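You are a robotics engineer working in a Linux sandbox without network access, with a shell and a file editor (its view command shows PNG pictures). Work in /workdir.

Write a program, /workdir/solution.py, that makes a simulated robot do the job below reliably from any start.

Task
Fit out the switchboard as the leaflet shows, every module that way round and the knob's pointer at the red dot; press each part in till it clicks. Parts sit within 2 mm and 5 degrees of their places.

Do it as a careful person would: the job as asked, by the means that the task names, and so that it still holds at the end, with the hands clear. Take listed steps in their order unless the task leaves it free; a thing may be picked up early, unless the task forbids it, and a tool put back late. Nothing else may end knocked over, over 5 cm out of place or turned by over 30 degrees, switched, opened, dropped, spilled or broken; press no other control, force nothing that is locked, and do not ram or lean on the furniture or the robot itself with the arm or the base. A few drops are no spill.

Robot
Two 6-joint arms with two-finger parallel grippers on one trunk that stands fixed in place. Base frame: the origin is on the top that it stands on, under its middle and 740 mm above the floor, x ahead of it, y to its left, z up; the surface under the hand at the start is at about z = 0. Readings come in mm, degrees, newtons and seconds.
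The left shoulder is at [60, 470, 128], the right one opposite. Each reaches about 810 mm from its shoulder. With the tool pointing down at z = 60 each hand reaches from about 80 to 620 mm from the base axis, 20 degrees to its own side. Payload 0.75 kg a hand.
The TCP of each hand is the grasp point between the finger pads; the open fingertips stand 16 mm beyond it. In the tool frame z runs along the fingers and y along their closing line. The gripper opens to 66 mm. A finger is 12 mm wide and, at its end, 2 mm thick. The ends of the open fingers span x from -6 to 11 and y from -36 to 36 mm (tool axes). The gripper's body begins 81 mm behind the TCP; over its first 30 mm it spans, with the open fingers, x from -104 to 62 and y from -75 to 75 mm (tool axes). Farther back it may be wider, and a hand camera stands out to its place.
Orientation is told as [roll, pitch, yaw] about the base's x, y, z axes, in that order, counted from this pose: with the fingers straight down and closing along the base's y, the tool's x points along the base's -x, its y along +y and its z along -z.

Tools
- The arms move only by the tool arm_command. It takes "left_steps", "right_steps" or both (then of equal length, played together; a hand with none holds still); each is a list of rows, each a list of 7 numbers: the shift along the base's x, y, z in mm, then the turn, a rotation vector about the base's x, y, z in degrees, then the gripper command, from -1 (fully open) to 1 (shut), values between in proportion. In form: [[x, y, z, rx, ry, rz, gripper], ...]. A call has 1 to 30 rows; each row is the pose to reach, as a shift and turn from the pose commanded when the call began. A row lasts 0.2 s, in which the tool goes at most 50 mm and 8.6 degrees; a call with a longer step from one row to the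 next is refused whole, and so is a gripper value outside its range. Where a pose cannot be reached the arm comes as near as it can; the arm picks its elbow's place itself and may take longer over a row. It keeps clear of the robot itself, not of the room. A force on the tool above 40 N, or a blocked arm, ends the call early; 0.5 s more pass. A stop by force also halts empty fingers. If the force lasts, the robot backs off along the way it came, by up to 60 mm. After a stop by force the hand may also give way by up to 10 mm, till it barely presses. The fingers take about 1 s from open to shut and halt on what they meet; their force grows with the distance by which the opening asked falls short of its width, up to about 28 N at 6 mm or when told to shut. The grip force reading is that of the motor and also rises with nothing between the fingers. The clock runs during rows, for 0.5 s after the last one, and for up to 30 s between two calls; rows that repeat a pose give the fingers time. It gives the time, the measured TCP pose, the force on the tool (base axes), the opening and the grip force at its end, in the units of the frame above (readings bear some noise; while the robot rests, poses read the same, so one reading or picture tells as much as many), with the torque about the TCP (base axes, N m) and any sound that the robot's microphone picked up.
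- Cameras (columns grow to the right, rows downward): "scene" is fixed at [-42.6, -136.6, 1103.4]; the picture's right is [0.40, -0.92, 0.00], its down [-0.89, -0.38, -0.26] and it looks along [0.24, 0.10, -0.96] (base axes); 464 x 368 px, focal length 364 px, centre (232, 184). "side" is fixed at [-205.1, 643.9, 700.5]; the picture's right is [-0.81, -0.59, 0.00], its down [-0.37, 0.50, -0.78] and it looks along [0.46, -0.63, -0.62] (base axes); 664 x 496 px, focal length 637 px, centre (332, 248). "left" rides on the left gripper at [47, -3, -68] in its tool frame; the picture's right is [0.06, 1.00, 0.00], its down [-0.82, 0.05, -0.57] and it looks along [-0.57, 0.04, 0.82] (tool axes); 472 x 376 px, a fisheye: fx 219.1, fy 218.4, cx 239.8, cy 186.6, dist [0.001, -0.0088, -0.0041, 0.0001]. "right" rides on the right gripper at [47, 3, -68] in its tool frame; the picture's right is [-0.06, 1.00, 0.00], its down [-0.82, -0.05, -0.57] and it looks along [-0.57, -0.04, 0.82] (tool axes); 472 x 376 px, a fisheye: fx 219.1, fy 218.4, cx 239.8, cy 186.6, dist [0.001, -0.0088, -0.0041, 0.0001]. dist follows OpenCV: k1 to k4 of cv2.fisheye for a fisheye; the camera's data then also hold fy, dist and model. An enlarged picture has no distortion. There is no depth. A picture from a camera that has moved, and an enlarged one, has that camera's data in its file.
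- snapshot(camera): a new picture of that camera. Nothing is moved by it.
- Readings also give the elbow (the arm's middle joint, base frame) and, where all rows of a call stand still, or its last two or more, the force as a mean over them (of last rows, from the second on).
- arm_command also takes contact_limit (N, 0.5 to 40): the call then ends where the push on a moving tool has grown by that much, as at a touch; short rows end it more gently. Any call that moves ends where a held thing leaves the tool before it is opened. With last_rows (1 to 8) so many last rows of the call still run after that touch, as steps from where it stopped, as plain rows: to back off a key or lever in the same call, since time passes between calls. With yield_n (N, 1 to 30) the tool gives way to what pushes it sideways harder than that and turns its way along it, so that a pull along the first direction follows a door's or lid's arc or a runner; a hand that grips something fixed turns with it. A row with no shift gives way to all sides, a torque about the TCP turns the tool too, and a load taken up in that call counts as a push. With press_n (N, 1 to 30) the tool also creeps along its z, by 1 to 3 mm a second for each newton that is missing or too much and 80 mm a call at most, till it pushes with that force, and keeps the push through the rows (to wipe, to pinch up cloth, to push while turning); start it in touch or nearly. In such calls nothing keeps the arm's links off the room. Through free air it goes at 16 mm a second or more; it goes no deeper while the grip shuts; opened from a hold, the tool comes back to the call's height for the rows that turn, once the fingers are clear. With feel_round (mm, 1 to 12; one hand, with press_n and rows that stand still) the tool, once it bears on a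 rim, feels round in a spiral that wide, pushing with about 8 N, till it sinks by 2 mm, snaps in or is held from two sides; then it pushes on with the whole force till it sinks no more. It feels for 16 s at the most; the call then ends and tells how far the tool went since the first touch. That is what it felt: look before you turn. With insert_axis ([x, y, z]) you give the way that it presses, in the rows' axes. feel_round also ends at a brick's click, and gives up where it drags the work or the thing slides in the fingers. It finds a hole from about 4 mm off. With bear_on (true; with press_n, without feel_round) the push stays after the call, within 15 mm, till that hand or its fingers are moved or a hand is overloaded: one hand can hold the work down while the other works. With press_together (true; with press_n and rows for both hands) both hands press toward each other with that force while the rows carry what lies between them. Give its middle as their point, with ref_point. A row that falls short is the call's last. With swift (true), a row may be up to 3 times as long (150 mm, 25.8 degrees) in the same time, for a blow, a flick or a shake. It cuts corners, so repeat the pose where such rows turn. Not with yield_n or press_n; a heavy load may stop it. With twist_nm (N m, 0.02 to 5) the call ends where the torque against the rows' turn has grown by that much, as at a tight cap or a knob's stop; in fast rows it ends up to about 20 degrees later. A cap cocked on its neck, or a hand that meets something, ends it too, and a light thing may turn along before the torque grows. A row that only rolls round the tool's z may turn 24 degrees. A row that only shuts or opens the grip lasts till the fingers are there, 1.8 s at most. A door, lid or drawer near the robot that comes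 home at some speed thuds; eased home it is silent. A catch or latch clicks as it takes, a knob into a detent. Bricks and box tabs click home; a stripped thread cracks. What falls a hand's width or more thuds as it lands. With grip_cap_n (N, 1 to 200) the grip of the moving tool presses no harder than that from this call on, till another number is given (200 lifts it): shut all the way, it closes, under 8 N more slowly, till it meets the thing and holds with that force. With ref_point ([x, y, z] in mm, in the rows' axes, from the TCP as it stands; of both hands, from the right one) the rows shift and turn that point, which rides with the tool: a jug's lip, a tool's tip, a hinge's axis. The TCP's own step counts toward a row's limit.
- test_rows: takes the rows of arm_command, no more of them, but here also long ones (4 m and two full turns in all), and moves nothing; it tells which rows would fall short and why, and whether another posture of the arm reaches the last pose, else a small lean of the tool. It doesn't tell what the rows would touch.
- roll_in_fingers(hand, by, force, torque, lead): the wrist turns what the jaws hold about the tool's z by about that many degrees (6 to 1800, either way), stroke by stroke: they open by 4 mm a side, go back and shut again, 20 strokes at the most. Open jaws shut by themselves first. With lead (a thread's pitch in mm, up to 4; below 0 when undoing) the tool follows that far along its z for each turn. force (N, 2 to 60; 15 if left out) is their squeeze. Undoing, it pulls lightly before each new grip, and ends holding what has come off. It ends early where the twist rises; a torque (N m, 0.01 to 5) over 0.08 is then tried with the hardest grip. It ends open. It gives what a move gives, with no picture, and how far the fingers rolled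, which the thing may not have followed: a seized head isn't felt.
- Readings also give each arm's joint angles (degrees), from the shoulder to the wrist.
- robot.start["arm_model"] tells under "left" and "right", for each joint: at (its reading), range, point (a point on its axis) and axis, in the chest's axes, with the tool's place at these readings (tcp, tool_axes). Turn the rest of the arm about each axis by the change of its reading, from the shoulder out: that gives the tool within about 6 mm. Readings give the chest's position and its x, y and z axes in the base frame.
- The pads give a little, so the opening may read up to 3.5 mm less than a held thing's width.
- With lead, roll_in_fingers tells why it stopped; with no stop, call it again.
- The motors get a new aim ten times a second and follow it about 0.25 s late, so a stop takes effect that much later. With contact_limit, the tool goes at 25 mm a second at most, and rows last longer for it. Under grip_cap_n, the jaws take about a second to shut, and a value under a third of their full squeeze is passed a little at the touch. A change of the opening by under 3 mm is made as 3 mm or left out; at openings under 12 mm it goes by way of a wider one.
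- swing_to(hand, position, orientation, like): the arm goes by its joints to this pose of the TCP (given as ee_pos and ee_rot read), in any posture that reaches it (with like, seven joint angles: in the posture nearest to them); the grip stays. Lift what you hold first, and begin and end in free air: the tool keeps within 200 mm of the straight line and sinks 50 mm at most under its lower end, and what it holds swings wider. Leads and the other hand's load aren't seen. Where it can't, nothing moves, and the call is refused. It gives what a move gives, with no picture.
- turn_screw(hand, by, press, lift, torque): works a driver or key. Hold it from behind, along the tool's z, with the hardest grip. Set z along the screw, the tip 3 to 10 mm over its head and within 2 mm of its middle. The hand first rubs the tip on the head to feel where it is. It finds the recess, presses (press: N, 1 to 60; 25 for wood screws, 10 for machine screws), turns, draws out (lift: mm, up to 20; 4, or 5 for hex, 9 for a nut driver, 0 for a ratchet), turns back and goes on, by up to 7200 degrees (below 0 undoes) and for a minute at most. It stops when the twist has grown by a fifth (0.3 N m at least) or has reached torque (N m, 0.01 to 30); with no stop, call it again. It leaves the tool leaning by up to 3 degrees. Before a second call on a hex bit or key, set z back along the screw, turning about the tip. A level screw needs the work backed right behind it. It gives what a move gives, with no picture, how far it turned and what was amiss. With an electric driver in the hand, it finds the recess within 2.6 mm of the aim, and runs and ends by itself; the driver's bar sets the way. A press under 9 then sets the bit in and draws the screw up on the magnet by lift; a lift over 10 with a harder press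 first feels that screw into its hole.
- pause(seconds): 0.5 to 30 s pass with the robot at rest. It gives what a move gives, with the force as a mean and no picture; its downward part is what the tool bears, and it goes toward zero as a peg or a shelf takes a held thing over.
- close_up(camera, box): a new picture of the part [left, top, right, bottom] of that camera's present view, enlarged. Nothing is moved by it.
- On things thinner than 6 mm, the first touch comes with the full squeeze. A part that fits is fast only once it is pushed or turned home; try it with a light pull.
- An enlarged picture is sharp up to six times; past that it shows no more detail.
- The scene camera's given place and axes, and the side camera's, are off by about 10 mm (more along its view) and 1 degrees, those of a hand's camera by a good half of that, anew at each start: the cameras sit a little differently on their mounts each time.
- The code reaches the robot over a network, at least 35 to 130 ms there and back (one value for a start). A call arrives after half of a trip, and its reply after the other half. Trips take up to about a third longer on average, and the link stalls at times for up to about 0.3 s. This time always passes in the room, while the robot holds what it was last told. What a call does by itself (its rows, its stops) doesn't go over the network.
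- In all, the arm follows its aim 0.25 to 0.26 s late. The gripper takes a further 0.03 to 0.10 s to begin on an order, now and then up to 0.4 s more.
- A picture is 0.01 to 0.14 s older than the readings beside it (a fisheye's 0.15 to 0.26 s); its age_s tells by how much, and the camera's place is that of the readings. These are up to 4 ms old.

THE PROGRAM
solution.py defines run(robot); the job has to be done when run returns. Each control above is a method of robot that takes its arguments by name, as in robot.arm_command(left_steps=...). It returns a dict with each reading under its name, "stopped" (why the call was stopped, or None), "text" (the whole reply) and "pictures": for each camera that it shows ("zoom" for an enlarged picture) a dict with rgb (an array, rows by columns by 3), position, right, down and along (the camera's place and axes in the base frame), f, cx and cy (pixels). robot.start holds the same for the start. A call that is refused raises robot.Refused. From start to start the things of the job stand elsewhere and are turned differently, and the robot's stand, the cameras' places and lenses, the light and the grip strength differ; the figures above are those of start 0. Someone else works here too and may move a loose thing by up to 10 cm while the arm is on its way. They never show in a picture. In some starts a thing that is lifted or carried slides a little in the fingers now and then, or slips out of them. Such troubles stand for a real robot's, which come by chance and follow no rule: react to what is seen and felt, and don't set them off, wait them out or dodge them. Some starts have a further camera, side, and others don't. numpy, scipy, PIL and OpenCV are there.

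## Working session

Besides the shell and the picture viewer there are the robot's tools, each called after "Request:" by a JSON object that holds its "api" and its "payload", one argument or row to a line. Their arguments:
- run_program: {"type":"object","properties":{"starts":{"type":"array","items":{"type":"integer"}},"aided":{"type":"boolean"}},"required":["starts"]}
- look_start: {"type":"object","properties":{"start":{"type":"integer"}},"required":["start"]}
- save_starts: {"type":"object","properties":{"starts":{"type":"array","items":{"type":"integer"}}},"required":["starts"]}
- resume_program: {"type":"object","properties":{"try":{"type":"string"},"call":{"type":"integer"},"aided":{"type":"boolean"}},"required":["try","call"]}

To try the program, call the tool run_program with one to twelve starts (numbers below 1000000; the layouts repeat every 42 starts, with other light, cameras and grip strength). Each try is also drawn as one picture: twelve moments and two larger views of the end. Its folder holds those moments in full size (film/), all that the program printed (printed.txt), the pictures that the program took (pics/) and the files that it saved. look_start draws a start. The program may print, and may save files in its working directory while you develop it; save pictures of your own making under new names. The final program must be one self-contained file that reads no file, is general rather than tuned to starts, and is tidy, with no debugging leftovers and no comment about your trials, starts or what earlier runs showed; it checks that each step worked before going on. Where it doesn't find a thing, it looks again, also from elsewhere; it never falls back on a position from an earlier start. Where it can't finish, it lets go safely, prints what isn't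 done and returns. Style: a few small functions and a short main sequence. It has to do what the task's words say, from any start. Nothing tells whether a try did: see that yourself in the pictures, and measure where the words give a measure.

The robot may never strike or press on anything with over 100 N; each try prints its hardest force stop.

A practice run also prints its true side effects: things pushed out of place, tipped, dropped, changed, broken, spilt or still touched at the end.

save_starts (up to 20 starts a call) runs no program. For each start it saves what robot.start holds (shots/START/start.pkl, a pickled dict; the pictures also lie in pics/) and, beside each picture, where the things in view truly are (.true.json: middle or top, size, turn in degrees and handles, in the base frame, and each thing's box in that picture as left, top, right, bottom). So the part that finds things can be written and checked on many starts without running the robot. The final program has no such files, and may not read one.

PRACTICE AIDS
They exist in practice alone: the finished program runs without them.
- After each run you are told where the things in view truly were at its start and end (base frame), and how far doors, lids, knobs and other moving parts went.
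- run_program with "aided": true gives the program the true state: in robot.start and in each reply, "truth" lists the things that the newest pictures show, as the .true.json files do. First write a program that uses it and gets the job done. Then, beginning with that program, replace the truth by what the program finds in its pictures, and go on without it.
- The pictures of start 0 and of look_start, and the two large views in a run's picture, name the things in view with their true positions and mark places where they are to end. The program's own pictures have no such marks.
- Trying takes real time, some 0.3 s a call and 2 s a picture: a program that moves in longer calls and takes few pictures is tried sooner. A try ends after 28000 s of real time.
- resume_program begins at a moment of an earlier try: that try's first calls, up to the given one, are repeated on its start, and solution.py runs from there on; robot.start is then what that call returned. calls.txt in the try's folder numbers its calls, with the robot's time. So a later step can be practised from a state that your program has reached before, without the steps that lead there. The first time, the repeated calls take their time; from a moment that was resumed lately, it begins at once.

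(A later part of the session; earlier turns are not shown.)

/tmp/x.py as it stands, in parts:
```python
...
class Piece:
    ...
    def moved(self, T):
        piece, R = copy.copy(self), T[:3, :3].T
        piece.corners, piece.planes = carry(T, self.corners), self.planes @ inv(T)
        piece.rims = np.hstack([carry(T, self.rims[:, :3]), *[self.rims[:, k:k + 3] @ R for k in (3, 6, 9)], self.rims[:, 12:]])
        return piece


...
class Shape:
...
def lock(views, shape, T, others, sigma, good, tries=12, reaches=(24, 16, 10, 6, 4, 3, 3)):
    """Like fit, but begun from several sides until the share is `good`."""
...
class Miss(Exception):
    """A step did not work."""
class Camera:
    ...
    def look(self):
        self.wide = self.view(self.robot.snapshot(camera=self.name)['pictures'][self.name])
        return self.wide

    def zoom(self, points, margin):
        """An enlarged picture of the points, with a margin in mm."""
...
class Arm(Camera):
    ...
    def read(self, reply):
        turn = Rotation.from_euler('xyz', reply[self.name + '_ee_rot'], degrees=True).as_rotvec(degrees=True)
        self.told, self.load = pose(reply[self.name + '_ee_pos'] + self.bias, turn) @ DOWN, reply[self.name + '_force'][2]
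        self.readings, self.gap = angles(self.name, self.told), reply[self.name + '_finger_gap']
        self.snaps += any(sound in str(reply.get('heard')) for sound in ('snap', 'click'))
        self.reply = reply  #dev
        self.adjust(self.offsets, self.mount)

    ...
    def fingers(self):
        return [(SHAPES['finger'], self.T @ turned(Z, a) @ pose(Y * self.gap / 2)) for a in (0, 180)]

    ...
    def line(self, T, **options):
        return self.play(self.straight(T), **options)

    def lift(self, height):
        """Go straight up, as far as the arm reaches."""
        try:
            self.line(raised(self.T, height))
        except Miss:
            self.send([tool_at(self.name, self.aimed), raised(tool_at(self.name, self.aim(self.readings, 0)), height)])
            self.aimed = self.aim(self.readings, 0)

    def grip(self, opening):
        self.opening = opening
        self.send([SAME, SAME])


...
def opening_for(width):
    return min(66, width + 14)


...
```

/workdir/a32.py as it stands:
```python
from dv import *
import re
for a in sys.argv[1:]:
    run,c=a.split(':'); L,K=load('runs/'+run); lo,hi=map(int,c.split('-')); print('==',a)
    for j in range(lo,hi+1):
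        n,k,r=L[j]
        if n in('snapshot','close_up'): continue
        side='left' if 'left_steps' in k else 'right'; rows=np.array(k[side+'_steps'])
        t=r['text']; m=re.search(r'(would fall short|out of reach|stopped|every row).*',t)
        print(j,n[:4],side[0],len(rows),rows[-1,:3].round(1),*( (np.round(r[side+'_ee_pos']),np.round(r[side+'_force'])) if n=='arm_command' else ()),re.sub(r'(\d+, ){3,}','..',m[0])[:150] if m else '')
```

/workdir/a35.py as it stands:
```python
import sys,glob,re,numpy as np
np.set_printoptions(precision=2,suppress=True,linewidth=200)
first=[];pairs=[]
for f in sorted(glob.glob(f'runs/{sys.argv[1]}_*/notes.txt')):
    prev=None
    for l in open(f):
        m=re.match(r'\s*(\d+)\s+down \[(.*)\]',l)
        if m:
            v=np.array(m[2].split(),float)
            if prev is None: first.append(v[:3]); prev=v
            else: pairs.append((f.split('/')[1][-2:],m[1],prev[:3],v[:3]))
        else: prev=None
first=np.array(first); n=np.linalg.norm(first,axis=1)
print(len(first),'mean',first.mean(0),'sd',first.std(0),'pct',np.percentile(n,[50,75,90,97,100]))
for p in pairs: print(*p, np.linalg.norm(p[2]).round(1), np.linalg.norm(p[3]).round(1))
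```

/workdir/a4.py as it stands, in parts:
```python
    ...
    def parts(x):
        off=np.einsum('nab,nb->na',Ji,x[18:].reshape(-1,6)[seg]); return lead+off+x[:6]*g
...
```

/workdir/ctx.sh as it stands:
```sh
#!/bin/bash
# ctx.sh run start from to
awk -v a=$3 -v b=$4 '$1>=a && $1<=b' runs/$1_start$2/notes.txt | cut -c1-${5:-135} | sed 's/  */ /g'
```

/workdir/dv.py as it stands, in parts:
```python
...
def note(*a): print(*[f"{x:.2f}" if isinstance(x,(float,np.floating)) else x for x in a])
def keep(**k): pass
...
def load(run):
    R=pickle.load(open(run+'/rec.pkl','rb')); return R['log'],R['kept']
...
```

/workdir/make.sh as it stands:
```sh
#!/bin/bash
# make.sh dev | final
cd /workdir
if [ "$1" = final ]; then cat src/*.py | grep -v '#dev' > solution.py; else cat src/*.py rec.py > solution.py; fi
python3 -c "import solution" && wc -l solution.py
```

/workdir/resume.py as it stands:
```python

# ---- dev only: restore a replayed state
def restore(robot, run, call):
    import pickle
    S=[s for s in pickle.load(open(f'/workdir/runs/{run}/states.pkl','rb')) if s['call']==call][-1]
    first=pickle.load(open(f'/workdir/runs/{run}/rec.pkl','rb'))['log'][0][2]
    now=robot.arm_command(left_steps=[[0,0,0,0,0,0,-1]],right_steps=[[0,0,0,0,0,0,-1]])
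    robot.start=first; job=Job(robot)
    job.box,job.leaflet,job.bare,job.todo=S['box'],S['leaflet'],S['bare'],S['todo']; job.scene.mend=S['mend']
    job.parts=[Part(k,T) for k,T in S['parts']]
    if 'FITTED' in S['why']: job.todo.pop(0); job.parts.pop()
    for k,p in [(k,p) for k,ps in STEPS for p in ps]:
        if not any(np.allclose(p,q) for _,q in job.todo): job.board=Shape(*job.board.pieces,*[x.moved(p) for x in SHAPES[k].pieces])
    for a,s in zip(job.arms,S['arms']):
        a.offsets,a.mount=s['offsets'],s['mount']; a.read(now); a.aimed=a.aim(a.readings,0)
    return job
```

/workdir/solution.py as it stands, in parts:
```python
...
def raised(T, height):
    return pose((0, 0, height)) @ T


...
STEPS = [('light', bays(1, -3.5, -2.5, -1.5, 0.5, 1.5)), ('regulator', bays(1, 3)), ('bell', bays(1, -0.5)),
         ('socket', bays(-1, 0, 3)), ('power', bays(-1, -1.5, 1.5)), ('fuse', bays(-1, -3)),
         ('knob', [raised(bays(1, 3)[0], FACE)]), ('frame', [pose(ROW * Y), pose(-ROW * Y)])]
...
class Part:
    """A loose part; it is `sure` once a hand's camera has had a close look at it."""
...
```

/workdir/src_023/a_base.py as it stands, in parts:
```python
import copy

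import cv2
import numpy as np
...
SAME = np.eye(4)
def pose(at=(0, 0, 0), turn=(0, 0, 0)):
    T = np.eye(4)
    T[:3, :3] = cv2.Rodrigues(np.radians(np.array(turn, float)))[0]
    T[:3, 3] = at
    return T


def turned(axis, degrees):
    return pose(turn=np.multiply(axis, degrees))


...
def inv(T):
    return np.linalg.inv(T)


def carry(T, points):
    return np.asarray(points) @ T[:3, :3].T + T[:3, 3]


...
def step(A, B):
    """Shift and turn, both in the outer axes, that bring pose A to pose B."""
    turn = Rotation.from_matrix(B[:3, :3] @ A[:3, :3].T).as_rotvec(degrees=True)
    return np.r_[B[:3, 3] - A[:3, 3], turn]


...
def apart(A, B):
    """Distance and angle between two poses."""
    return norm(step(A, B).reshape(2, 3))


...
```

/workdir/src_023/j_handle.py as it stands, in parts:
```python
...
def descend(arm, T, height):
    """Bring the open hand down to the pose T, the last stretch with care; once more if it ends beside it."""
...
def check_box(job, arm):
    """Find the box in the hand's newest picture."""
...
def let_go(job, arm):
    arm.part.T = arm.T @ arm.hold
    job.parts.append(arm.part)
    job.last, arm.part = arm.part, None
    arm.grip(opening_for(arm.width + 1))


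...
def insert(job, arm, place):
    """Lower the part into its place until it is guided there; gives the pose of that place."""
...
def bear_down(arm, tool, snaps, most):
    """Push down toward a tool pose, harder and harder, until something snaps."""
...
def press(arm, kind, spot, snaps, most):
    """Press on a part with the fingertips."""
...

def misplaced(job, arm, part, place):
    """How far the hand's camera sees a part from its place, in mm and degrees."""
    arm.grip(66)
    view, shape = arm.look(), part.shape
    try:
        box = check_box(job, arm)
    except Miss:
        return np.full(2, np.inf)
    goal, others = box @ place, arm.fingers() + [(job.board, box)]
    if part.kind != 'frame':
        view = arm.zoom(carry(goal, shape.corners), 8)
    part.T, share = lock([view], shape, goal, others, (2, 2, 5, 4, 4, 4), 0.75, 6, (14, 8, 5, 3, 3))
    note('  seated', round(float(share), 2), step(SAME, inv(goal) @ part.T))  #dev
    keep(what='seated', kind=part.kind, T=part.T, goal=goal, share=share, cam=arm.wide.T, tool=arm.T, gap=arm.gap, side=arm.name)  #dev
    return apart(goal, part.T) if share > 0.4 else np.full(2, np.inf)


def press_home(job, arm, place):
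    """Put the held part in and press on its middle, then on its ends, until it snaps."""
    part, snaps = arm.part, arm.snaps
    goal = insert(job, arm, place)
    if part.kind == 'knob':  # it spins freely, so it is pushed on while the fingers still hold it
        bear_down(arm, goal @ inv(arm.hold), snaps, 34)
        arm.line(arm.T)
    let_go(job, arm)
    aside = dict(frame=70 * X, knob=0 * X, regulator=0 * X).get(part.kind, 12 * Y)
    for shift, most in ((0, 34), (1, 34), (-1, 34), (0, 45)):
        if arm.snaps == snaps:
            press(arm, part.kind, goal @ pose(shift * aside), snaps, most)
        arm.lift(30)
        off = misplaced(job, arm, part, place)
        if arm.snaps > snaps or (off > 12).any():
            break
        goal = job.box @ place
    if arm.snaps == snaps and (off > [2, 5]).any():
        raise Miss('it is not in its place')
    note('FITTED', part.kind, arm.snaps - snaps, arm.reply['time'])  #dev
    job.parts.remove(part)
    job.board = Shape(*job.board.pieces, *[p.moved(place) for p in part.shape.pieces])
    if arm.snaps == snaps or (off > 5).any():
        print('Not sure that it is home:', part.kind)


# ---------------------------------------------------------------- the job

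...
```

```bash
cd /workdir; ./make.sh dev; ./ctx.sh 023 75 652 690 | grep -v "lump scene"; python3 a32.py 023_start75:659-668 | cut -c1-150; echo; ./ctx.sh 023 78 432 475 | grep -v "lump scene"; python3 a32.py 023_start78:440-445 | cut -c1-250; python3 a35.py 023 | cut -c1-100 | head -30
```

```text
1530 solution.py
 653 route power left cost 1.10 0.30 lean 7.00 direct
 658 inspect power 0.98 [ 0.4 -0.21 0.16 -0.34 0.28 0.12]
 658 route power left cost 0.10 0.30 lean 7.00 direct
 662 down [ 1.29 -2.23 2.75 -0.71 -0.18 0.39]
 665 down [-1.23 2.01 -1.6 0.02 -0.23 0.09]
 668 down [ 1.78 0.14 3.97 -0.44 -0.08 -0.09]
 668 MISS the hand does not get down to it
 673 box [319.4 -49.09 40.4 ] -89.15 0.99
 675 on box power [ 465. -176. 60.] 180 0.00
 675 route power left cost 1.10 1.10 lean 7.00 direct
 680 inspect power 0.97 [-0.41 -0.38 -0.22 0.66 -1.16 0.15]
 680 route power left cost 0.10 1.10 lean 7.00 direct
 684 down [ 1.46 0.17 1.74 -0.04 -0.16 -0.18]
 685 gap 43.70 45.14
== 023_start75:659-668
659 test l 5 [  3.3   2.1 -48.7] every row is in reach
660 arm_ l 4 [  3.    2.  -27.2] [306. 128.  56.] [ 0. -1.  4.] 
661 arm_ l 4 [-0.7 -2.1 -4.8] [306. 128.  49.] [-3.  4.  3.] 
662 arm_ l 4 [  1.5  -0.4 -13.4] [307. 125.  38.] [ 0. -2.  4.] 
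663 arm_ l 4 [ 0.1 -1.4 34.1] [306. 127.  54.] [ 2. -2. -5.] 
664 arm_ l 4 [ -2.7   6.8 -21.8] [305. 131.  49.] [-1. -2.  4.] 
665 arm_ l 4 [ -0.9  -3.3 -15.3] [305. 129.  34.] [ 2. -2.  4.] 
666 arm_ l 4 [ 5.3 -5.  39.5] [307. 127.  55.] [ 1. -0. -6.] 
667 arm_ l 4 [ -4.2   4.  -21.2] [305. 127.  50.] [-0.  1.  2.] 
668 arm_ l 4 [  2.2   0.5 -15.1] [308. 127.  39.] [-0. -1.  3.] 

 434 box 0.96 [ 0.21 0.06 0.75 -0.17 -0.15 0.08]
 435 seated 1.00 [-0.95 0.09 -0.71 0.47 0.95 -0.25]
 435 FITTED regulator 1 560.10
 435 route bell right cost 2.70 8.70 lean 49.00 [ 306. -174. 0.]
 439 inspect bell 0.89 [-0.33 0.82 0.33 -0.31 0.26 0.03]
 440 beside socket socket 0.95 [ 2.54 0.85 -0.1 -0.87 -1.96 0.07]
 440 route bell right cost 1.70 8.70 lean 49.00 [ 306. -174. 0.]
 444 STOP right [ 387.82 -282.65 26.7 ] stopped in row 4 (right hand): the force on the tool changed by as much as was asked; the 
 444 MISS the hand met something on the way down
 449 box [353.53 -6.37 40.09] -88.06 0.99
 451 frame 487 [ 925.22 -460.98 5.96] 0.13
 452 on box bell [540. -28. 64.] 83 0.18
 452 route bell right cost 2.50 9.10 lean 49.00 [ 501. -174. 0.]
 456 inspect bell 0.95 [ 1.02 -0.07 0.28 0.56 -0.32 -0.14]
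 456 beside frame frame 0.65 [3.55 0.42 1.22 0.6 0.29 2.43]
 456 route bell right cost 1.60 9.10 lean 49.00 [ 501. -174. 0.]
 460 down [-0.18 -0.02 1.16 0.14 -0.03 0. ]
 461 gap 43.80 45.14
 467 hold 0.89 [ 0.34 0.72 -0.15 0.96 1.42 0.13]
 471 put [ 0.8 0.06 1.62 0.5 -0.11 -0.16] [1.3, -1.2, 6.5]
 473 route bell right cost 1.50 1.80 lean 14.00 direct
== 023_start78:440-445
441 test r 5 [ -2.7   2.9 -46.1] every row is in reach
442 arm_ r 4 [ -2.3   2.6 -21.9] [ 378. -288.   43.] [ 2. -1.  4.] 
443 arm_ r 4 [-0.2 -0.5 -7. ] [ 377. -288.   36.] [2. 0. 4.] 
444 arm_ r 4 [  0.6   1.1 -18. ] [ 378. -288.   23.] [-2. -2.  3.] stopped in row 4 (right hand): the force on the tool changed by as much as was asked; the commanded pose now lies on the row's line, as far along as t
445 arm_ r 5 [ 5.8  0.9 54.4] [ 383. -287.   67.] [ 1.  1. -5.] 
293 mean [ 0.08 -0.06  0.27] sd [0.65 0.66 0.75] pct [0.97 1.33 1.87 2.33 3.77]
70 506 [ 0.62 -2.1   2.38] [-0.28  1.01  2.48] 3.2 2.7
71 469 [2.23 0.97 1.1 ] [-1.05  0.54  0.68] 2.7 1.4
72 443 [-0.1  -0.11  2.48] [0.3  0.26 1.76] 2.5 1.8
73 224 [0.18 0.27 2.75] [-0.13  0.17  2.81] 2.8 2.8
73 227 [0.18 0.27 2.75] [0.88 0.56 1.49] 2.8 1.8
75 665 [ 1.29 -2.23  2.75] [-1.23  2.01 -1.6 ] 3.8 2.8
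75 668 [ 1.29 -2.23  2.75] [1.78 0.14 3.97] 3.8 4.4
75 903 [ 2.21 -0.64  1.54] [-1.29 -0.29 -0.67] 2.8 1.5
78 382 [2.67 0.96 1.28] [-1.41 -1.27  0.48] 3.1 2.0
```

```bash
cd /workdir; python3 - <<'E'
def sub(f,a,b):
    s=open('src/'+f).read(); assert s.count(a)==1,(f,a,s.count(a)); open('src/'+f,'w').write(s.replace(a,b))
def cut(f,a,b,new):
    s=open('src/'+f).read(); i=s.index(a); j=s.index(b,i) if b else len(s); open('src/'+f,'w').write(s[:i]+new+s[j:])
cut('j_handle.py','def misplaced(','# ---------------------------------------------------------------- the job','''def misplaced(job, arm, part, place):
    """Draw the hand back; how far its camera sees a part from its place, in mm and degrees."""
    arm.lift(30)
    arm.grip(66)
    view, shape, share = arm.look(), part.shape, 0
    with suppress(Miss):
        box = check_box(job, arm)
        goal, others = box @ place, arm.fingers() + [(job.board, box)]
        if part.kind != 'frame':
            view = arm.zoom(carry(goal, shape.corners), 8)
        T, share = lock([view], shape, goal, others, (2, 2, 5, 4, 4, 4), 0.75, 6, (14, 8, 5, 3, 3))
        note('  seated', round(float(share), 2), step(SAME, inv(goal) @ T))  #dev
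        keep(what='seated', kind=part.kind, T=T, goal=goal, share=share, cam=arm.wide.T, tool=arm.T, gap=arm.gap, side=arm.name)  #dev
    if share < 0.4:
        return np.full(2, np.inf)
    part.T = job.box @ inv(box) @ T
    return apart(goal, T)


def press_home(job, arm, place):
    """Put the held part in and press on its middle, then on its ends, until it snaps."""
    part, snaps = arm.part, arm.snaps
    goal = insert(job, arm, place)
    if part.kind == 'knob':  # it spins freely, so it is pushed on while the fingers still hold it
        bear_down(arm, goal @ inv(arm.hold), snaps, 34)
        arm.line(arm.T)
    let_go(job, arm)
    aside = dict(frame=70 * X, knob=0 * X, regulator=0 * X).get(part.kind, 12 * Y)
    for shift, most in ((0, 34), (1, 34), (-1, 34), (0, 45)):
        if arm.snaps == snaps:
            press(arm, part.kind, goal @ pose(shift * aside), snaps, most)
        off = misplaced(job, arm, part, place)
        if arm.snaps > snaps or (off > 12).any():
            break
        goal = job.box @ place
    if arm.snaps == snaps and (off > [2, 5]).any():
        raise Miss('it is not in its place')
    if arm.snaps == snaps or off[0] > 5:
        print('Not sure that it is home:', part.kind)
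    note('FITTED', part.kind, arm.snaps - snaps, arm.reply['time'])  #dev


def set_pointer(job, arm, knob, place):
    """Turn the fitted knob until its pointer is seen at the red dot."""
    for _ in range(4):
        goal = job.box @ place
        twist = step(goal, knob.T)[5]
        if abs(twist) < 2:
            return
        note('  pointer', twist)  #dev
        arm.grip(opening_for(arm.width))
        with suppress(Miss):
            descend(arm, goal @ inv(arm.hold), 18)
            arm.grip(0)
            arm.line(goal @ turned(Z, -twist - 0.6 * np.sign(twist)) @ inv(goal) @ arm.T)
        arm.grip(opening_for(arm.width))
        knob.T = goal
        misplaced(job, arm, knob, place)
    print('Not sure that the pointer is at the red dot')


def mount(job, arm, place):
    """Fit the held part; from then on it belongs to the board."""
    part = arm.part
    press_home(job, arm, place)
    if part.kind == 'knob':
        set_pointer(job, arm, part, place)
    job.parts.remove(part)
    job.board = Shape(*job.board.pieces, *[p.moved(place) for p in part.shape.pieces])


''')
sub('j_handle.py','''        press_home(job, arm, place)
    else:''','''        mount(job, arm, place)
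    else:''')
sub('a_base.py','import copy\n','import copy\nfrom contextlib import suppress\n')
E
./make.sh dev
```

```text
1559 solution.py
```

View /workdir/runs/023_start71/film.png

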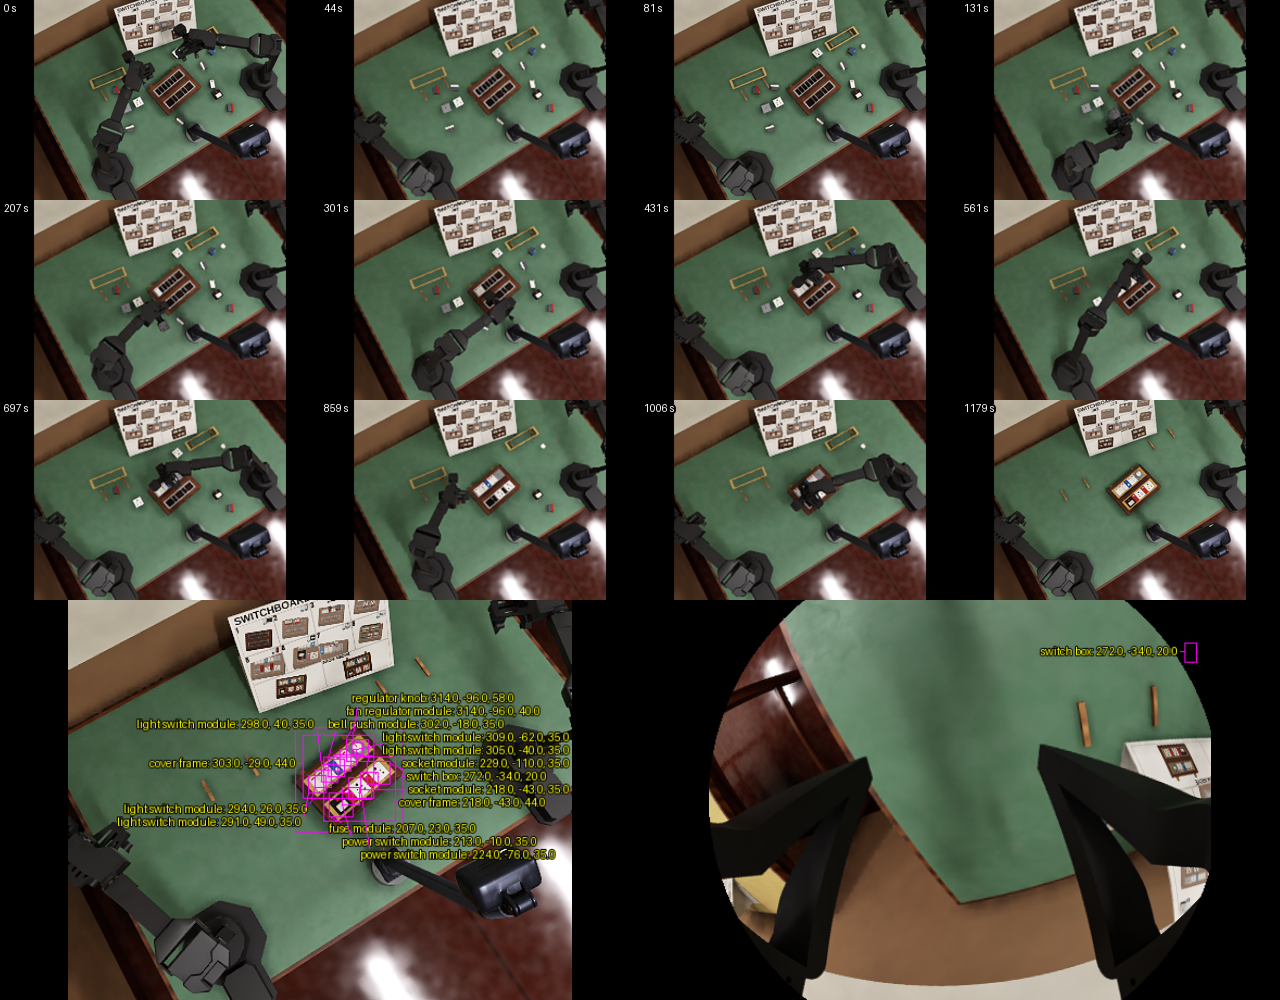

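```bash
cd /workdir; cat > exp9.py <<'E'

def run(robot):
    import pickle
    job=restore(robot,'023_start74',764)
    S=[s for s in pickle.load(open('/workdir/runs/023_start74/states.pkl','rb')) if s['call']==764][-1]
    arm=job.arms[1]; arm.hold=S['arms'][1]['hold']; arm.width=25; place=dict(STEPS)['knob'][0]
    job.board=Shape(*job.board.pieces[:-2])
    knob=Part('knob',job.box@place); job.parts.append(knob)
    arm.line(raised(arm.T,-25))
    print(misplaced(job,arm,knob,place))
    set_pointer(job,arm,knob,place)
def note(*a): print(*[np.round(x,2) if isinstance(x,(float,np.ndarray)) else x for x in a])
def keep(**k): pass
E
cat src/*.py resume.py exp9.py > solution.py; python3 -c "import solution"
```

```text
(no output)
```

Request:
{"api": "resume_program", "payload": {
  "try": "023_start74",
  "call": 764,
  "aided": true
}}

```text
start 74: the program ran to its end; ended at 996 s after 23 calls; force stops 0; side effects: none; picture: runs/025_start74/film.png
truly, at the start (base frame, mm): switch box middle [332.0, 33.0, 20.0], turned 98.0 degrees; light switch module middle [109.0, -157.0, 10.0], turned 171.0 degrees; light switch module middle [379.0, 227.0, 15.0], turned -80.0 degrees; light switch module middle [117.0, 335.0, 10.0], turned 153.0 degrees; bell push module middle [227.0, -192.0, 15.0], turned -115.0 degrees; light switch module middle [264.0, 210.0, 10.0], turned -83.0 degrees; light switch module middle [144.0, -353.0, 10.0], turned -46.0 degrees; fan regulator module middle [307.0, 334.0, 20.0], turned 110.0 degrees; fuse module middle [40.0, -114.0, 15.0], turned 94.0 degrees; power switch module middle [230.0, 364.0, 15.0], turned -89.0 degrees; socket module middle [301.0, -166.0, 15.0], turned -74.0 degrees; power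 switch module middle [274.0, -306.0, 10.0], turned -110.0 degrees; socket module middle [193.0, 229.0, 15.0], turned 1.0 degrees; regulator knob middle [319.0, -406.0, 9.0], turned 167.0 degrees; cover frame middle [430.0, 365.0, 9.0], turned -85.0 degrees; cover frame middle [396.0, -220.0, 12.0], turned -88.0 degrees
truly, at the end (base frame, mm): switch box middle [332.0, 33.0, 20.0], turned 98.0 degrees; light switch module middle [308.0, -27.0, 35.0], turned 98.0 degrees; light switch module middle [299.0, 39.0, 35.0], turned 98.0 degrees; light switch module middle [296.0, 62.0, 35.0], turned 98.0 degrees; bell push module middle [302.0, 17.0, 35.0], turned 98.0 degrees; light switch module middle [305.0, -5.0, 35.0], turned 98.0 degrees; light switch module middle [312.0, -50.0, 35.0], turned 98.0 degrees; fan regulator module middle [291.0, 95.0, 40.0], turned 98.0 degrees; fuse module middle [395.0, -26.0, 35.0], turned 98.0 degrees; power switch module middle [381.0, 74.0, 35.0], turned 98.0 degrees; socket module middle [385.0, 40.0, 35.0], turned 98.0 degrees; power switch module middle [390.0, 7.0, 35.0], turned 98.0 degrees; socket module middle [376.0, 107.0, 35.0], turned 98.0 degrees; regulator knob middle [291.0, 95.0, 58.0], turned 98.0 degrees; cover frame middle [430.0, 365.0, 9.0], turned -85.0 degrees; cover frame middle [396.0, -220.0, 12.0], turned -88.0 degrees
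  box 0.97 [ 0.04 -0.01  0.4  -0.07 -0.05  0.03]
  seated 0.93 [ 1.01 -0.23 -0.58  0.08  0.32  3.17]
[1.18541073 3.18898246]
  pointer 3.17
  down [-0.1   0.54  2.45  0.03  0.05  0.09]
  down [ 0.42 -0.25  3.48 -0.21 -0.27  0.08]
  down [-0.07 -1.81 -0.33 -0.02 -0.34  0.1 ]
  box 0.95 [-0.07  0.03  0.9  -0.23  0.03 -0.03]
  seated 0.91 [ 0.1   0.08  0.16  0.63  0.9  -0.08]
```

```bash
cd /workdir; ./make.sh dev; grep -H "left the tool\|slipped\|has slid\|poor hold" runs/01[5-8]_*/notes.txt runs/02[23]_*/notes.txt | grep -v start54 | sed 's/  */ /g; s/runs.//; s/.notes.txt//' | cut -c1-120; ./ctx.sh 022 61 540 612 110 | grep -v "lump scene\| box "; python3 a32.py 022_start61:547-552 | cut -c1-150
```

```text
1559 solution.py
017_start42: 62 poor hold 0.35
017_start42: 290 poor hold 0.58
017_start43: 258 poor hold 0.46
017_start45: 211 poor hold 0.54
017_start46: 174 STOP right [ 211.74 -249.49 64.2 ] stopped in row 5 (right hand): the held thing left the tool; the com
017_start46: 175 MISS it has slipped out
017_start48: 67 poor hold 0.51
017_start48: 165 poor hold 0.58
017_start48: 196 poor hold 0.59
017_start51: 193 poor hold 0.55
017_start51: 317 poor hold 0.38
017_start60: 90 poor hold 0.58
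017_start60: 345 poor hold 0.42
018_start42: 702 poor hold 0.28
018_start42: 702 MISS it has slid in the fingers
018_start45: 389 poor hold 0.55
018_start46: 217 poor hold 0.57
018_start46: 911 STOP left [402.54 49.84 111.1 ] stopped in row 8 (left hand): the held thing left the tool; the command
018_start50: 919 poor hold 0.57
018_start51: 833 poor hold 0.60
018_start51: 836 poor hold 0.59
018_start60:1042 poor hold 0.41
018_start60:1042 MISS it has slid in the fingers
018_start60:1054 poor hold 0.56
018_start60:1054 MISS it has slid in the fingers
018_start60:1196 poor hold 0.59
022_start58: 782 poor hold 0.59
022_start59: 679 poor hold 0.60
022_start61: 550 STOP right [ 343.6 -172.23 80.22] stopped in row 5 (right hand): the held thing left the tool; the comm
022_start61: 552 MISS it has slipped out
022_start61: 580 poor hold 0.52
022_start61: 580 MISS it has slid in the fingers
022_start62: 401 poor hold 0.51
023_start71: 139 poor hold 0.47
 544 inspect socket 0.99 [-0.36 0. 1.17 -0.24 0.68 -0.29]
 544 beside frame frame 0.95 [ 0.09 0.34 5.85 -0.5 -0.66 -0.09]
 544 route socket right cost 0.00 0.00 lean 0.00 direct
 548 down [-0.75 -1.03 -0.36 0.07 0.28 -0.35]
 549 gap 43.70 45.14
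 550 STOP right [ 343.6 -172.23 80.22] stopped in row 5 (right hand): the held thing left the tool; the 
 552 MISS it has slipped out
 563 route socket right cost 1.50 2.00 lean 21.00 direct
 567 inspect socket 1.00 [ 1.58 -0.09 0.43 -0.33 -0.96 -0.16]
 567 route socket right cost 0.60 2.00 lean 21.00 direct
 571 down [0.08 1.35 2.26 0.09 0.3 0.2 ]
 574 down [-0.32 -1.28 -1.12 -0.32 0.13 -0.05]
 575 gap 43.70 45.14
 580 poor hold 0.52
 580 hold 0.96 [ 1.18 -0.78 11.03 0.06 0.85 -0.04]
 580 MISS it has slid in the fingers
 591 hold 0.96 [ 1.03 -0.33 0.34 -0.08 0. -0.09]
 591 route socket right cost 0.00 5.70 lean 22.00 [111. 21. 0.]
 595 hold 0.97 [-0.96 0.19 0.16 0.1 0.03 0.09]
 599 put [ 0.61 0.01 -0.07 0.25 0.27 -0.25] [0.1, 2.2, 5.4]
 601 route socket left cost 1.40 0.20 lean 0.00 direct
 607 inspect socket 1.00 [ 0.94 0.55 -0.46 0.45 -0.1 0.29]
 607 route socket left cost 0.40 0.20 lean 0.00 direct
 611 down [ 0.76 -0.99 0.5 -0.46 0.01 -0.08]
 612 gap 43.70 45.14
== 022_start61:547-552
547 arm_ r 4 [-2.6  2.2 -5.4] [ 346. -165.   48.] [1. 1. 4.] 
548 arm_ r 4 [  1.1  -1.  -13. ] [ 345. -166.   34.] [1. 1. 4.] 
549 arm_ r 1 [0. 0. 0.] [ 344. -167.   33.] [ 3.  2. 10.] 
550 arm_ r 5 [ 3.5  2.1 61.1] [ 346. -168.   77.] [-1. -1. -2.] stopped in row 5 (right hand): the held thing left the tool; the commanded pose is now
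551 test r 21 [-140.2  144.6   22.8] every row is in reach
552 arm_ r 21 [-140.2  144.6   22.8] [208. -24. 105.] [1. 3. 4.] 
```

```bash
cd /workdir; ls; ls src; cat make.sh; wc -l src/*.py
```

```text
a1.py
a10.py
a11.py
a12.py
a13.py
a14.py
a15.py
a16.py
a17.py
a18.py
a19.py
a2.py
a20.py
a21.py
a22.py
a23.py
a24.py
a25.py
a26.py
a27.py
a28.py
a29.py
a3.py
a30.py
a31.py
a32.py
a33.py
a34.py
a35.py
a4.py
a5.py
a6.py
a7.py
a8.py
a9.py
c_models_G.py
cal.pkl
calib.pkl
ctx.sh
devlib.py
dv.py
exp1.py
exp2.py
exp3.py
exp4.py
exp5.py
exp6.py
exp7.py
exp8.py
exp9.py
knob.pkl
knob2.pkl
make.sh
miss.py
mkset.py
mont.py
o1.txt
o2.txt
pics
plot.py
reach.pkl
rec.py
rect.py
replay.py
resume.py
runs
seqs.pkl
shots
solution.py
src
src_017
src_018
src_022
src_023
start0
t1.py
t10.py
t11.py
t12.py
t13.py
t14.py
t15.py
t16.py
t17.py
t18.py
t19.py
t2.py
t20.py
t3.py
t4.py
t5.py
t6.py
t6b.py
t7.py
t8.py
t9.py
v
x1.py
x2.py
a_base.py
b_shape.py
c_models.py
d_view.py
e_kin.py
f_arm.py
g_find.py
h_plan.py
i_job.py
j_handle.py
#!/bin/bash
# make.sh dev | final
cd /workdir
if [ "$1" = final ]; then cat src/*.py | grep -v '#dev' > solution.py; else cat src/*.py rec.py > solution.py; fi
python3 -c "import solution" && wc -l solution.py
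   85 src/a_base.py
   90 src/b_shape.py
   48 src/c_models.py
  191 src/d_view.py
   56 src/e_kin.py
  141 src/f_arm.py
  117 src/g_find.py
  207 src/h_plan.py
  235 src/i_job.py
  363 src/j_handle.py
 1533 total
```

```bash
cd /workdir; cat src/a_*.py src/b_*.py src/c_*.py
```

```text
import copy
from contextlib import suppress

import cv2
import numpy as np
from scipy.spatial import ConvexHull
from scipy.spatial.transform import Rotation

# ---------------------------------------------------------------- poses (4 x 4, mm and degrees)

X, Y, Z = np.eye(3)
SAME = np.eye(4)


def pose(at=(0, 0, 0), turn=(0, 0, 0)):
    T = np.eye(4)
    T[:3, :3] = cv2.Rodrigues(np.radians(np.array(turn, float)))[0]
    T[:3, 3] = at
    return T


def turned(axis, degrees):
    return pose(turn=np.multiply(axis, degrees))


def raised(T, height):
    return pose((0, 0, height)) @ T


def inv(T):
    return np.linalg.inv(T)


def carry(T, points):
    return np.asarray(points) @ T[:3, :3].T + T[:3, 3]


def norm(v):
    return np.linalg.norm(v, axis=-1)


def unit(v):
    return v / (norm(v)[..., None] + 1e-12)


def step(A, B):
    """Shift and turn, both in the outer axes, that bring pose A to pose B."""
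    turn = Rotation.from_matrix(B[:3, :3] @ A[:3, :3].T).as_rotvec(degrees=True)
    return np.r_[B[:3, 3] - A[:3, 3], turn]


def stepped(T, d):
    """Pose T after the shift and turn d."""
    return pose(T[:3, 3] + d[:3], d[3:6]) @ pose(-T[:3, 3]) @ T


def apart(A, B):
    """Distance and angle between two poses."""
    return norm(step(A, B).reshape(2, 3))


def between(A, B, shift, turn):
    """The poses that lead from A to B in steps no longer than these."""
    count = int(max(apart(A, B) / [shift, turn])) + 1
    return [stepped(A, step(A, B) * (k + 1) / count) for k in range(count)]


def heading(v):
    return np.degrees(np.arctan2(v[1], v[0]))


def lean(v):
    """Angle of a unit vector from straight up."""
    return np.degrees(np.arccos(np.clip(v[2], -1, 1)))


def solve(residuals, x, rounds=5):
    """Gauss-Newton: the x that makes the residuals small."""
    for _ in range(rounds):
        r = residuals(x)
        J = np.stack([(residuals(x + d) - r) / 1e-3 for d in 1e-3 * np.eye(len(x))], 1)
        x = x - np.linalg.lstsq(J, r, rcond=None)[0]
    return x


# ---------------------------------------------------------------- shapes made of convex pieces

TABLE, WHITE, GREY, DARK, BLACK, RED, BLUE, GOLD, WOOD, HOLE = range(10)
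UPRIGHT = 10  # added to a stuff on faces that do not look up


class Piece:
    """The hull of some corners, rounded off by `bevel`, of one stuff."""

    def __init__(self, stuff, corners, bevel=0.0, spacing=2.0):
        self.stuff, self.corners, self.bevel = stuff, np.array(corners, float), bevel
        hull = ConvexHull(self.corners)
        self.planes = np.unique(hull.equations.round(6) + 0.0, axis=0) - [0, 0, 0, bevel]
        rims = []
        for i, face in enumerate(hull.simplices):
            for k, j in enumerate(hull.neighbors[i]):
                n1, n2 = hull.equations[i, :3], hull.equations[j, :3]
                a, b = self.corners[np.delete(face, k)]
                length = np.linalg.norm(b - a)
                if i < j and n1 @ n2 < 0.9999 and length > 0.3:
                    count = int(np.ceil(length / spacing))
                    rims += [np.r_[a + (b - a) * (s + 0.5) / count, unit(b - a), n1, n2, bevel]
                             for s in range(count)]
        self.rims = np.array(rims)

    def moved(self, T):
        piece, R = copy.copy(self), T[:3, :3].T
        piece.corners, piece.planes = carry(T, self.corners), self.planes @ inv(T)
        piece.rims = np.hstack([carry(T, self.rims[:, :3]), *[self.rims[:, k:k + 3] @ R for k in (3, 6, 9)], self.rims[:, 12:]])
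        return piece


def block(stuff, x, y, z, bevel=0.0, place=np.eye(4), spacing=2.0):
    """A cuboid; each extent is a (low, high) pair or a size about zero."""
    ends = [np.array(e if np.ndim(e) else (-e / 2, e / 2)) + [bevel, -bevel] for e in (x, y, z)]
    corners = [(a, b, c) for a in ends[0] for b in ends[1] for c in ends[2]]
    return Piece(stuff, carry(place, corners), bevel, spacing)


def ring(radius, z, sides=32):
    around = np.linspace(0, 2 * np.pi, sides, endpoint=False)
    return np.c_[np.cos(around), np.sin(around), 0 * around] * radius * (1 + (np.pi / sides) ** 2 / 3) + z * Z


def drum(stuff, x, y, radius, z, sides=12):
    return Piece(stuff, np.vstack([ring(radius, h, sides) for h in z]) + [x, y, 0])


def film(z, layer=1):
    """The z extent of a mark printed on a face at height z."""
    return z, z + 0.02 * layer


class Shape:
    def __init__(self, *pieces):
        self.pieces = pieces
        self.stuffs = np.array([p.stuff for p in pieces])
        self.planes = np.vstack([p.planes for p in pieces]).astype(np.float32)
        self.firsts = np.cumsum([0] + [len(p.planes) for p in pieces[:-1]])
        self.rims = np.vstack([p.rims for p in pieces])
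        self.owners = np.repeat(np.arange(len(pieces)), [len(p.rims) for p in pieces])
        self.corners = np.vstack([p.corners for p in pieces])
        self.middle = (self.corners.min(0) + self.corners.max(0)) / 2
        self.radius = norm(self.corners - self.middle).max() + 2

    def hit(self, T, eye, rays):
        """For rays from `eye`, the distance to the shape at pose T and the stuff that is met."""
        eye, rays = carry(inv(T), eye), rays @ T[:3, :3]
        sight = self.middle - eye
        near = np.flatnonzero((rays @ sight) ** 2 > sight @ sight - self.radius ** 2)
        along = self.planes[:, :3] @ rays[near].T.astype(np.float32)
        t = -(self.planes @ np.r_[eye, 1].astype(np.float32))[:, None] / (along + np.float32(1e-12))
        enter = np.maximum.reduceat(np.where(along < 0, t, 0), self.firsts)
        enter[enter >= np.minimum.reduceat(np.where(along < 0, np.inf, t), self.firsts)] = np.inf
        depth, stuff = np.full(len(rays), np.inf), np.zeros(len(rays), int)
        upright = (self.planes[:, :3] @ T[2, :3] < 0.5)[(t == enter.min(0)).argmax(0)]
        depth[near], stuff[near] = enter.min(0), self.stuffs[enter.argmin(0)] + UPRIGHT * upright
        return depth, stuff


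def stuff_along(things, eye, rays):
    """Distance and stuff of the nearest of `things`, (shape, pose) pairs, on each ray."""
    depth, stuff = np.full(len(rays), np.inf), np.full(len(rays), TABLE)
    for shape, T in things:
        t, met = shape.hit(T, eye, rays)
        nearer = t < depth
        depth[nearer], stuff[nearer] = t[nearer], met[nearer]
    return depth, stuff


# ---------------------------------------------------------------- the parts

BODY, FACE = 19.84, 28.94  # where a module's cap begins and ends
DECK, ROW, PITCH = 40, 43, 22.5  # the box's height, its rows' distance from its middle, a narrow bay's width


def module(cap, units, *marks):
    return Shape(block(DARK, 22.62 * units - 4.6, 37.75, (0, BODY), 0.5),
                 block(cap, 22.62 * units - 0.1, 45.14, (BODY, FACE), 0.8), *marks)


def switch(cap, mark, corners=((5.2, 12.65), (5.2, 17.3))):
    rocker = pose(29.45 * Z, 4.1 * X)
    printed = [(s * x, y, z) for x, y in corners for s in (-1, 1) for z in film(1)]
    return module(cap, 1, block(cap, 15.2, 38.66, (-3, 1), 0.4, rocker), Piece(mark, carry(rocker, printed), spacing=1))


def empty_box():
    pieces = [block(WOOD, 240, 176, (-DECK, 0), 1.2, spacing=6)]
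    for y, widths in ((ROW, (1, 1, 1, 1, 1, 1, 2)), (-ROW, (2, 1, 2, 1, 2))):
        ribs = PITCH * np.cumsum([-4, *widths])
        pieces.append(block(GREY, 192, 50, film(0), place=pose(y * Y), spacing=4))
        pieces += [block(HOLE, (a + 1.6, b - 1.6), 38.8, film(0, 2), place=pose(y * Y), spacing=4)
                   for a, b in zip(ribs, ribs[1:])]
    return Shape(*pieces)


PIN_HOLES = [(0, 11.6, 4.15), (8.25, 0, 2.28), (-8.25, 0, 2.28), (9.56, -10.52, 3), (-9.56, -10.52, 3)]
DIAL = [carry(turned(Z, -50 * k), 18.42 * Y)[:2] for k in range(5)]
SHAPES = dict(
    light=switch(WHITE, RED),
    power=switch(RED, WHITE),
    bell=switch(BLUE, WHITE, [(0.5, -2.4), (3.3, -5), (5.2, -13.1)]),
    socket=module(WHITE, 2, *[drum(BLACK, *hole, film(FACE)) for hole in PIN_HOLES]),
    fuse=module(BLACK, 2, block(WHITE, 31.4, (-17.96, 2.78), (FACE - 2, FACE + 1), 0.5),
                drum(RED, 0, 13.66, 4.15, film(FACE))),
    regulator=module(GREY, 2, drum(RED, *DIAL[0], 1.9, film(FACE)), drum(GREY, 0, 0, 3, (FACE, 40)),
                     *[drum(BLACK, *dot, 1.15, film(FACE), 8) for dot in DIAL[1:]]),
    knob=Shape(Piece(WHITE, [*ring(14.08, 0), *ring(12.82, 15.9), *ring(11.92, 17)]),
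               block(RED, 2.2, (2.03, 11.6), (16, 17.25), spacing=0.7)),
    frame=Shape(*[block(GOLD, 206, y, (0, 8), 0.6, spacing=4) for y in ((-29.4, -23.5), (23.5, 29.4))],
                *[block(GOLD, x, 58.8, (0, 8), 0.6) for x in ((-103, -91), (91, 103))]),
    box=empty_box(),
    leaflet=Shape(block(WHITE, (0, 1), 420, (0, 297), place=turned(Y, 30), spacing=8)),
    finger=Shape(Piece(BLACK, [(s * x, y, z) for s in (-1, 1) for x, ys, z in (
        (5.05, (0, 1.6), 16), (17.8, (3.25, 13.9), -30), (28, (3, 24), -70)) for y in ys], spacing=1)))
```

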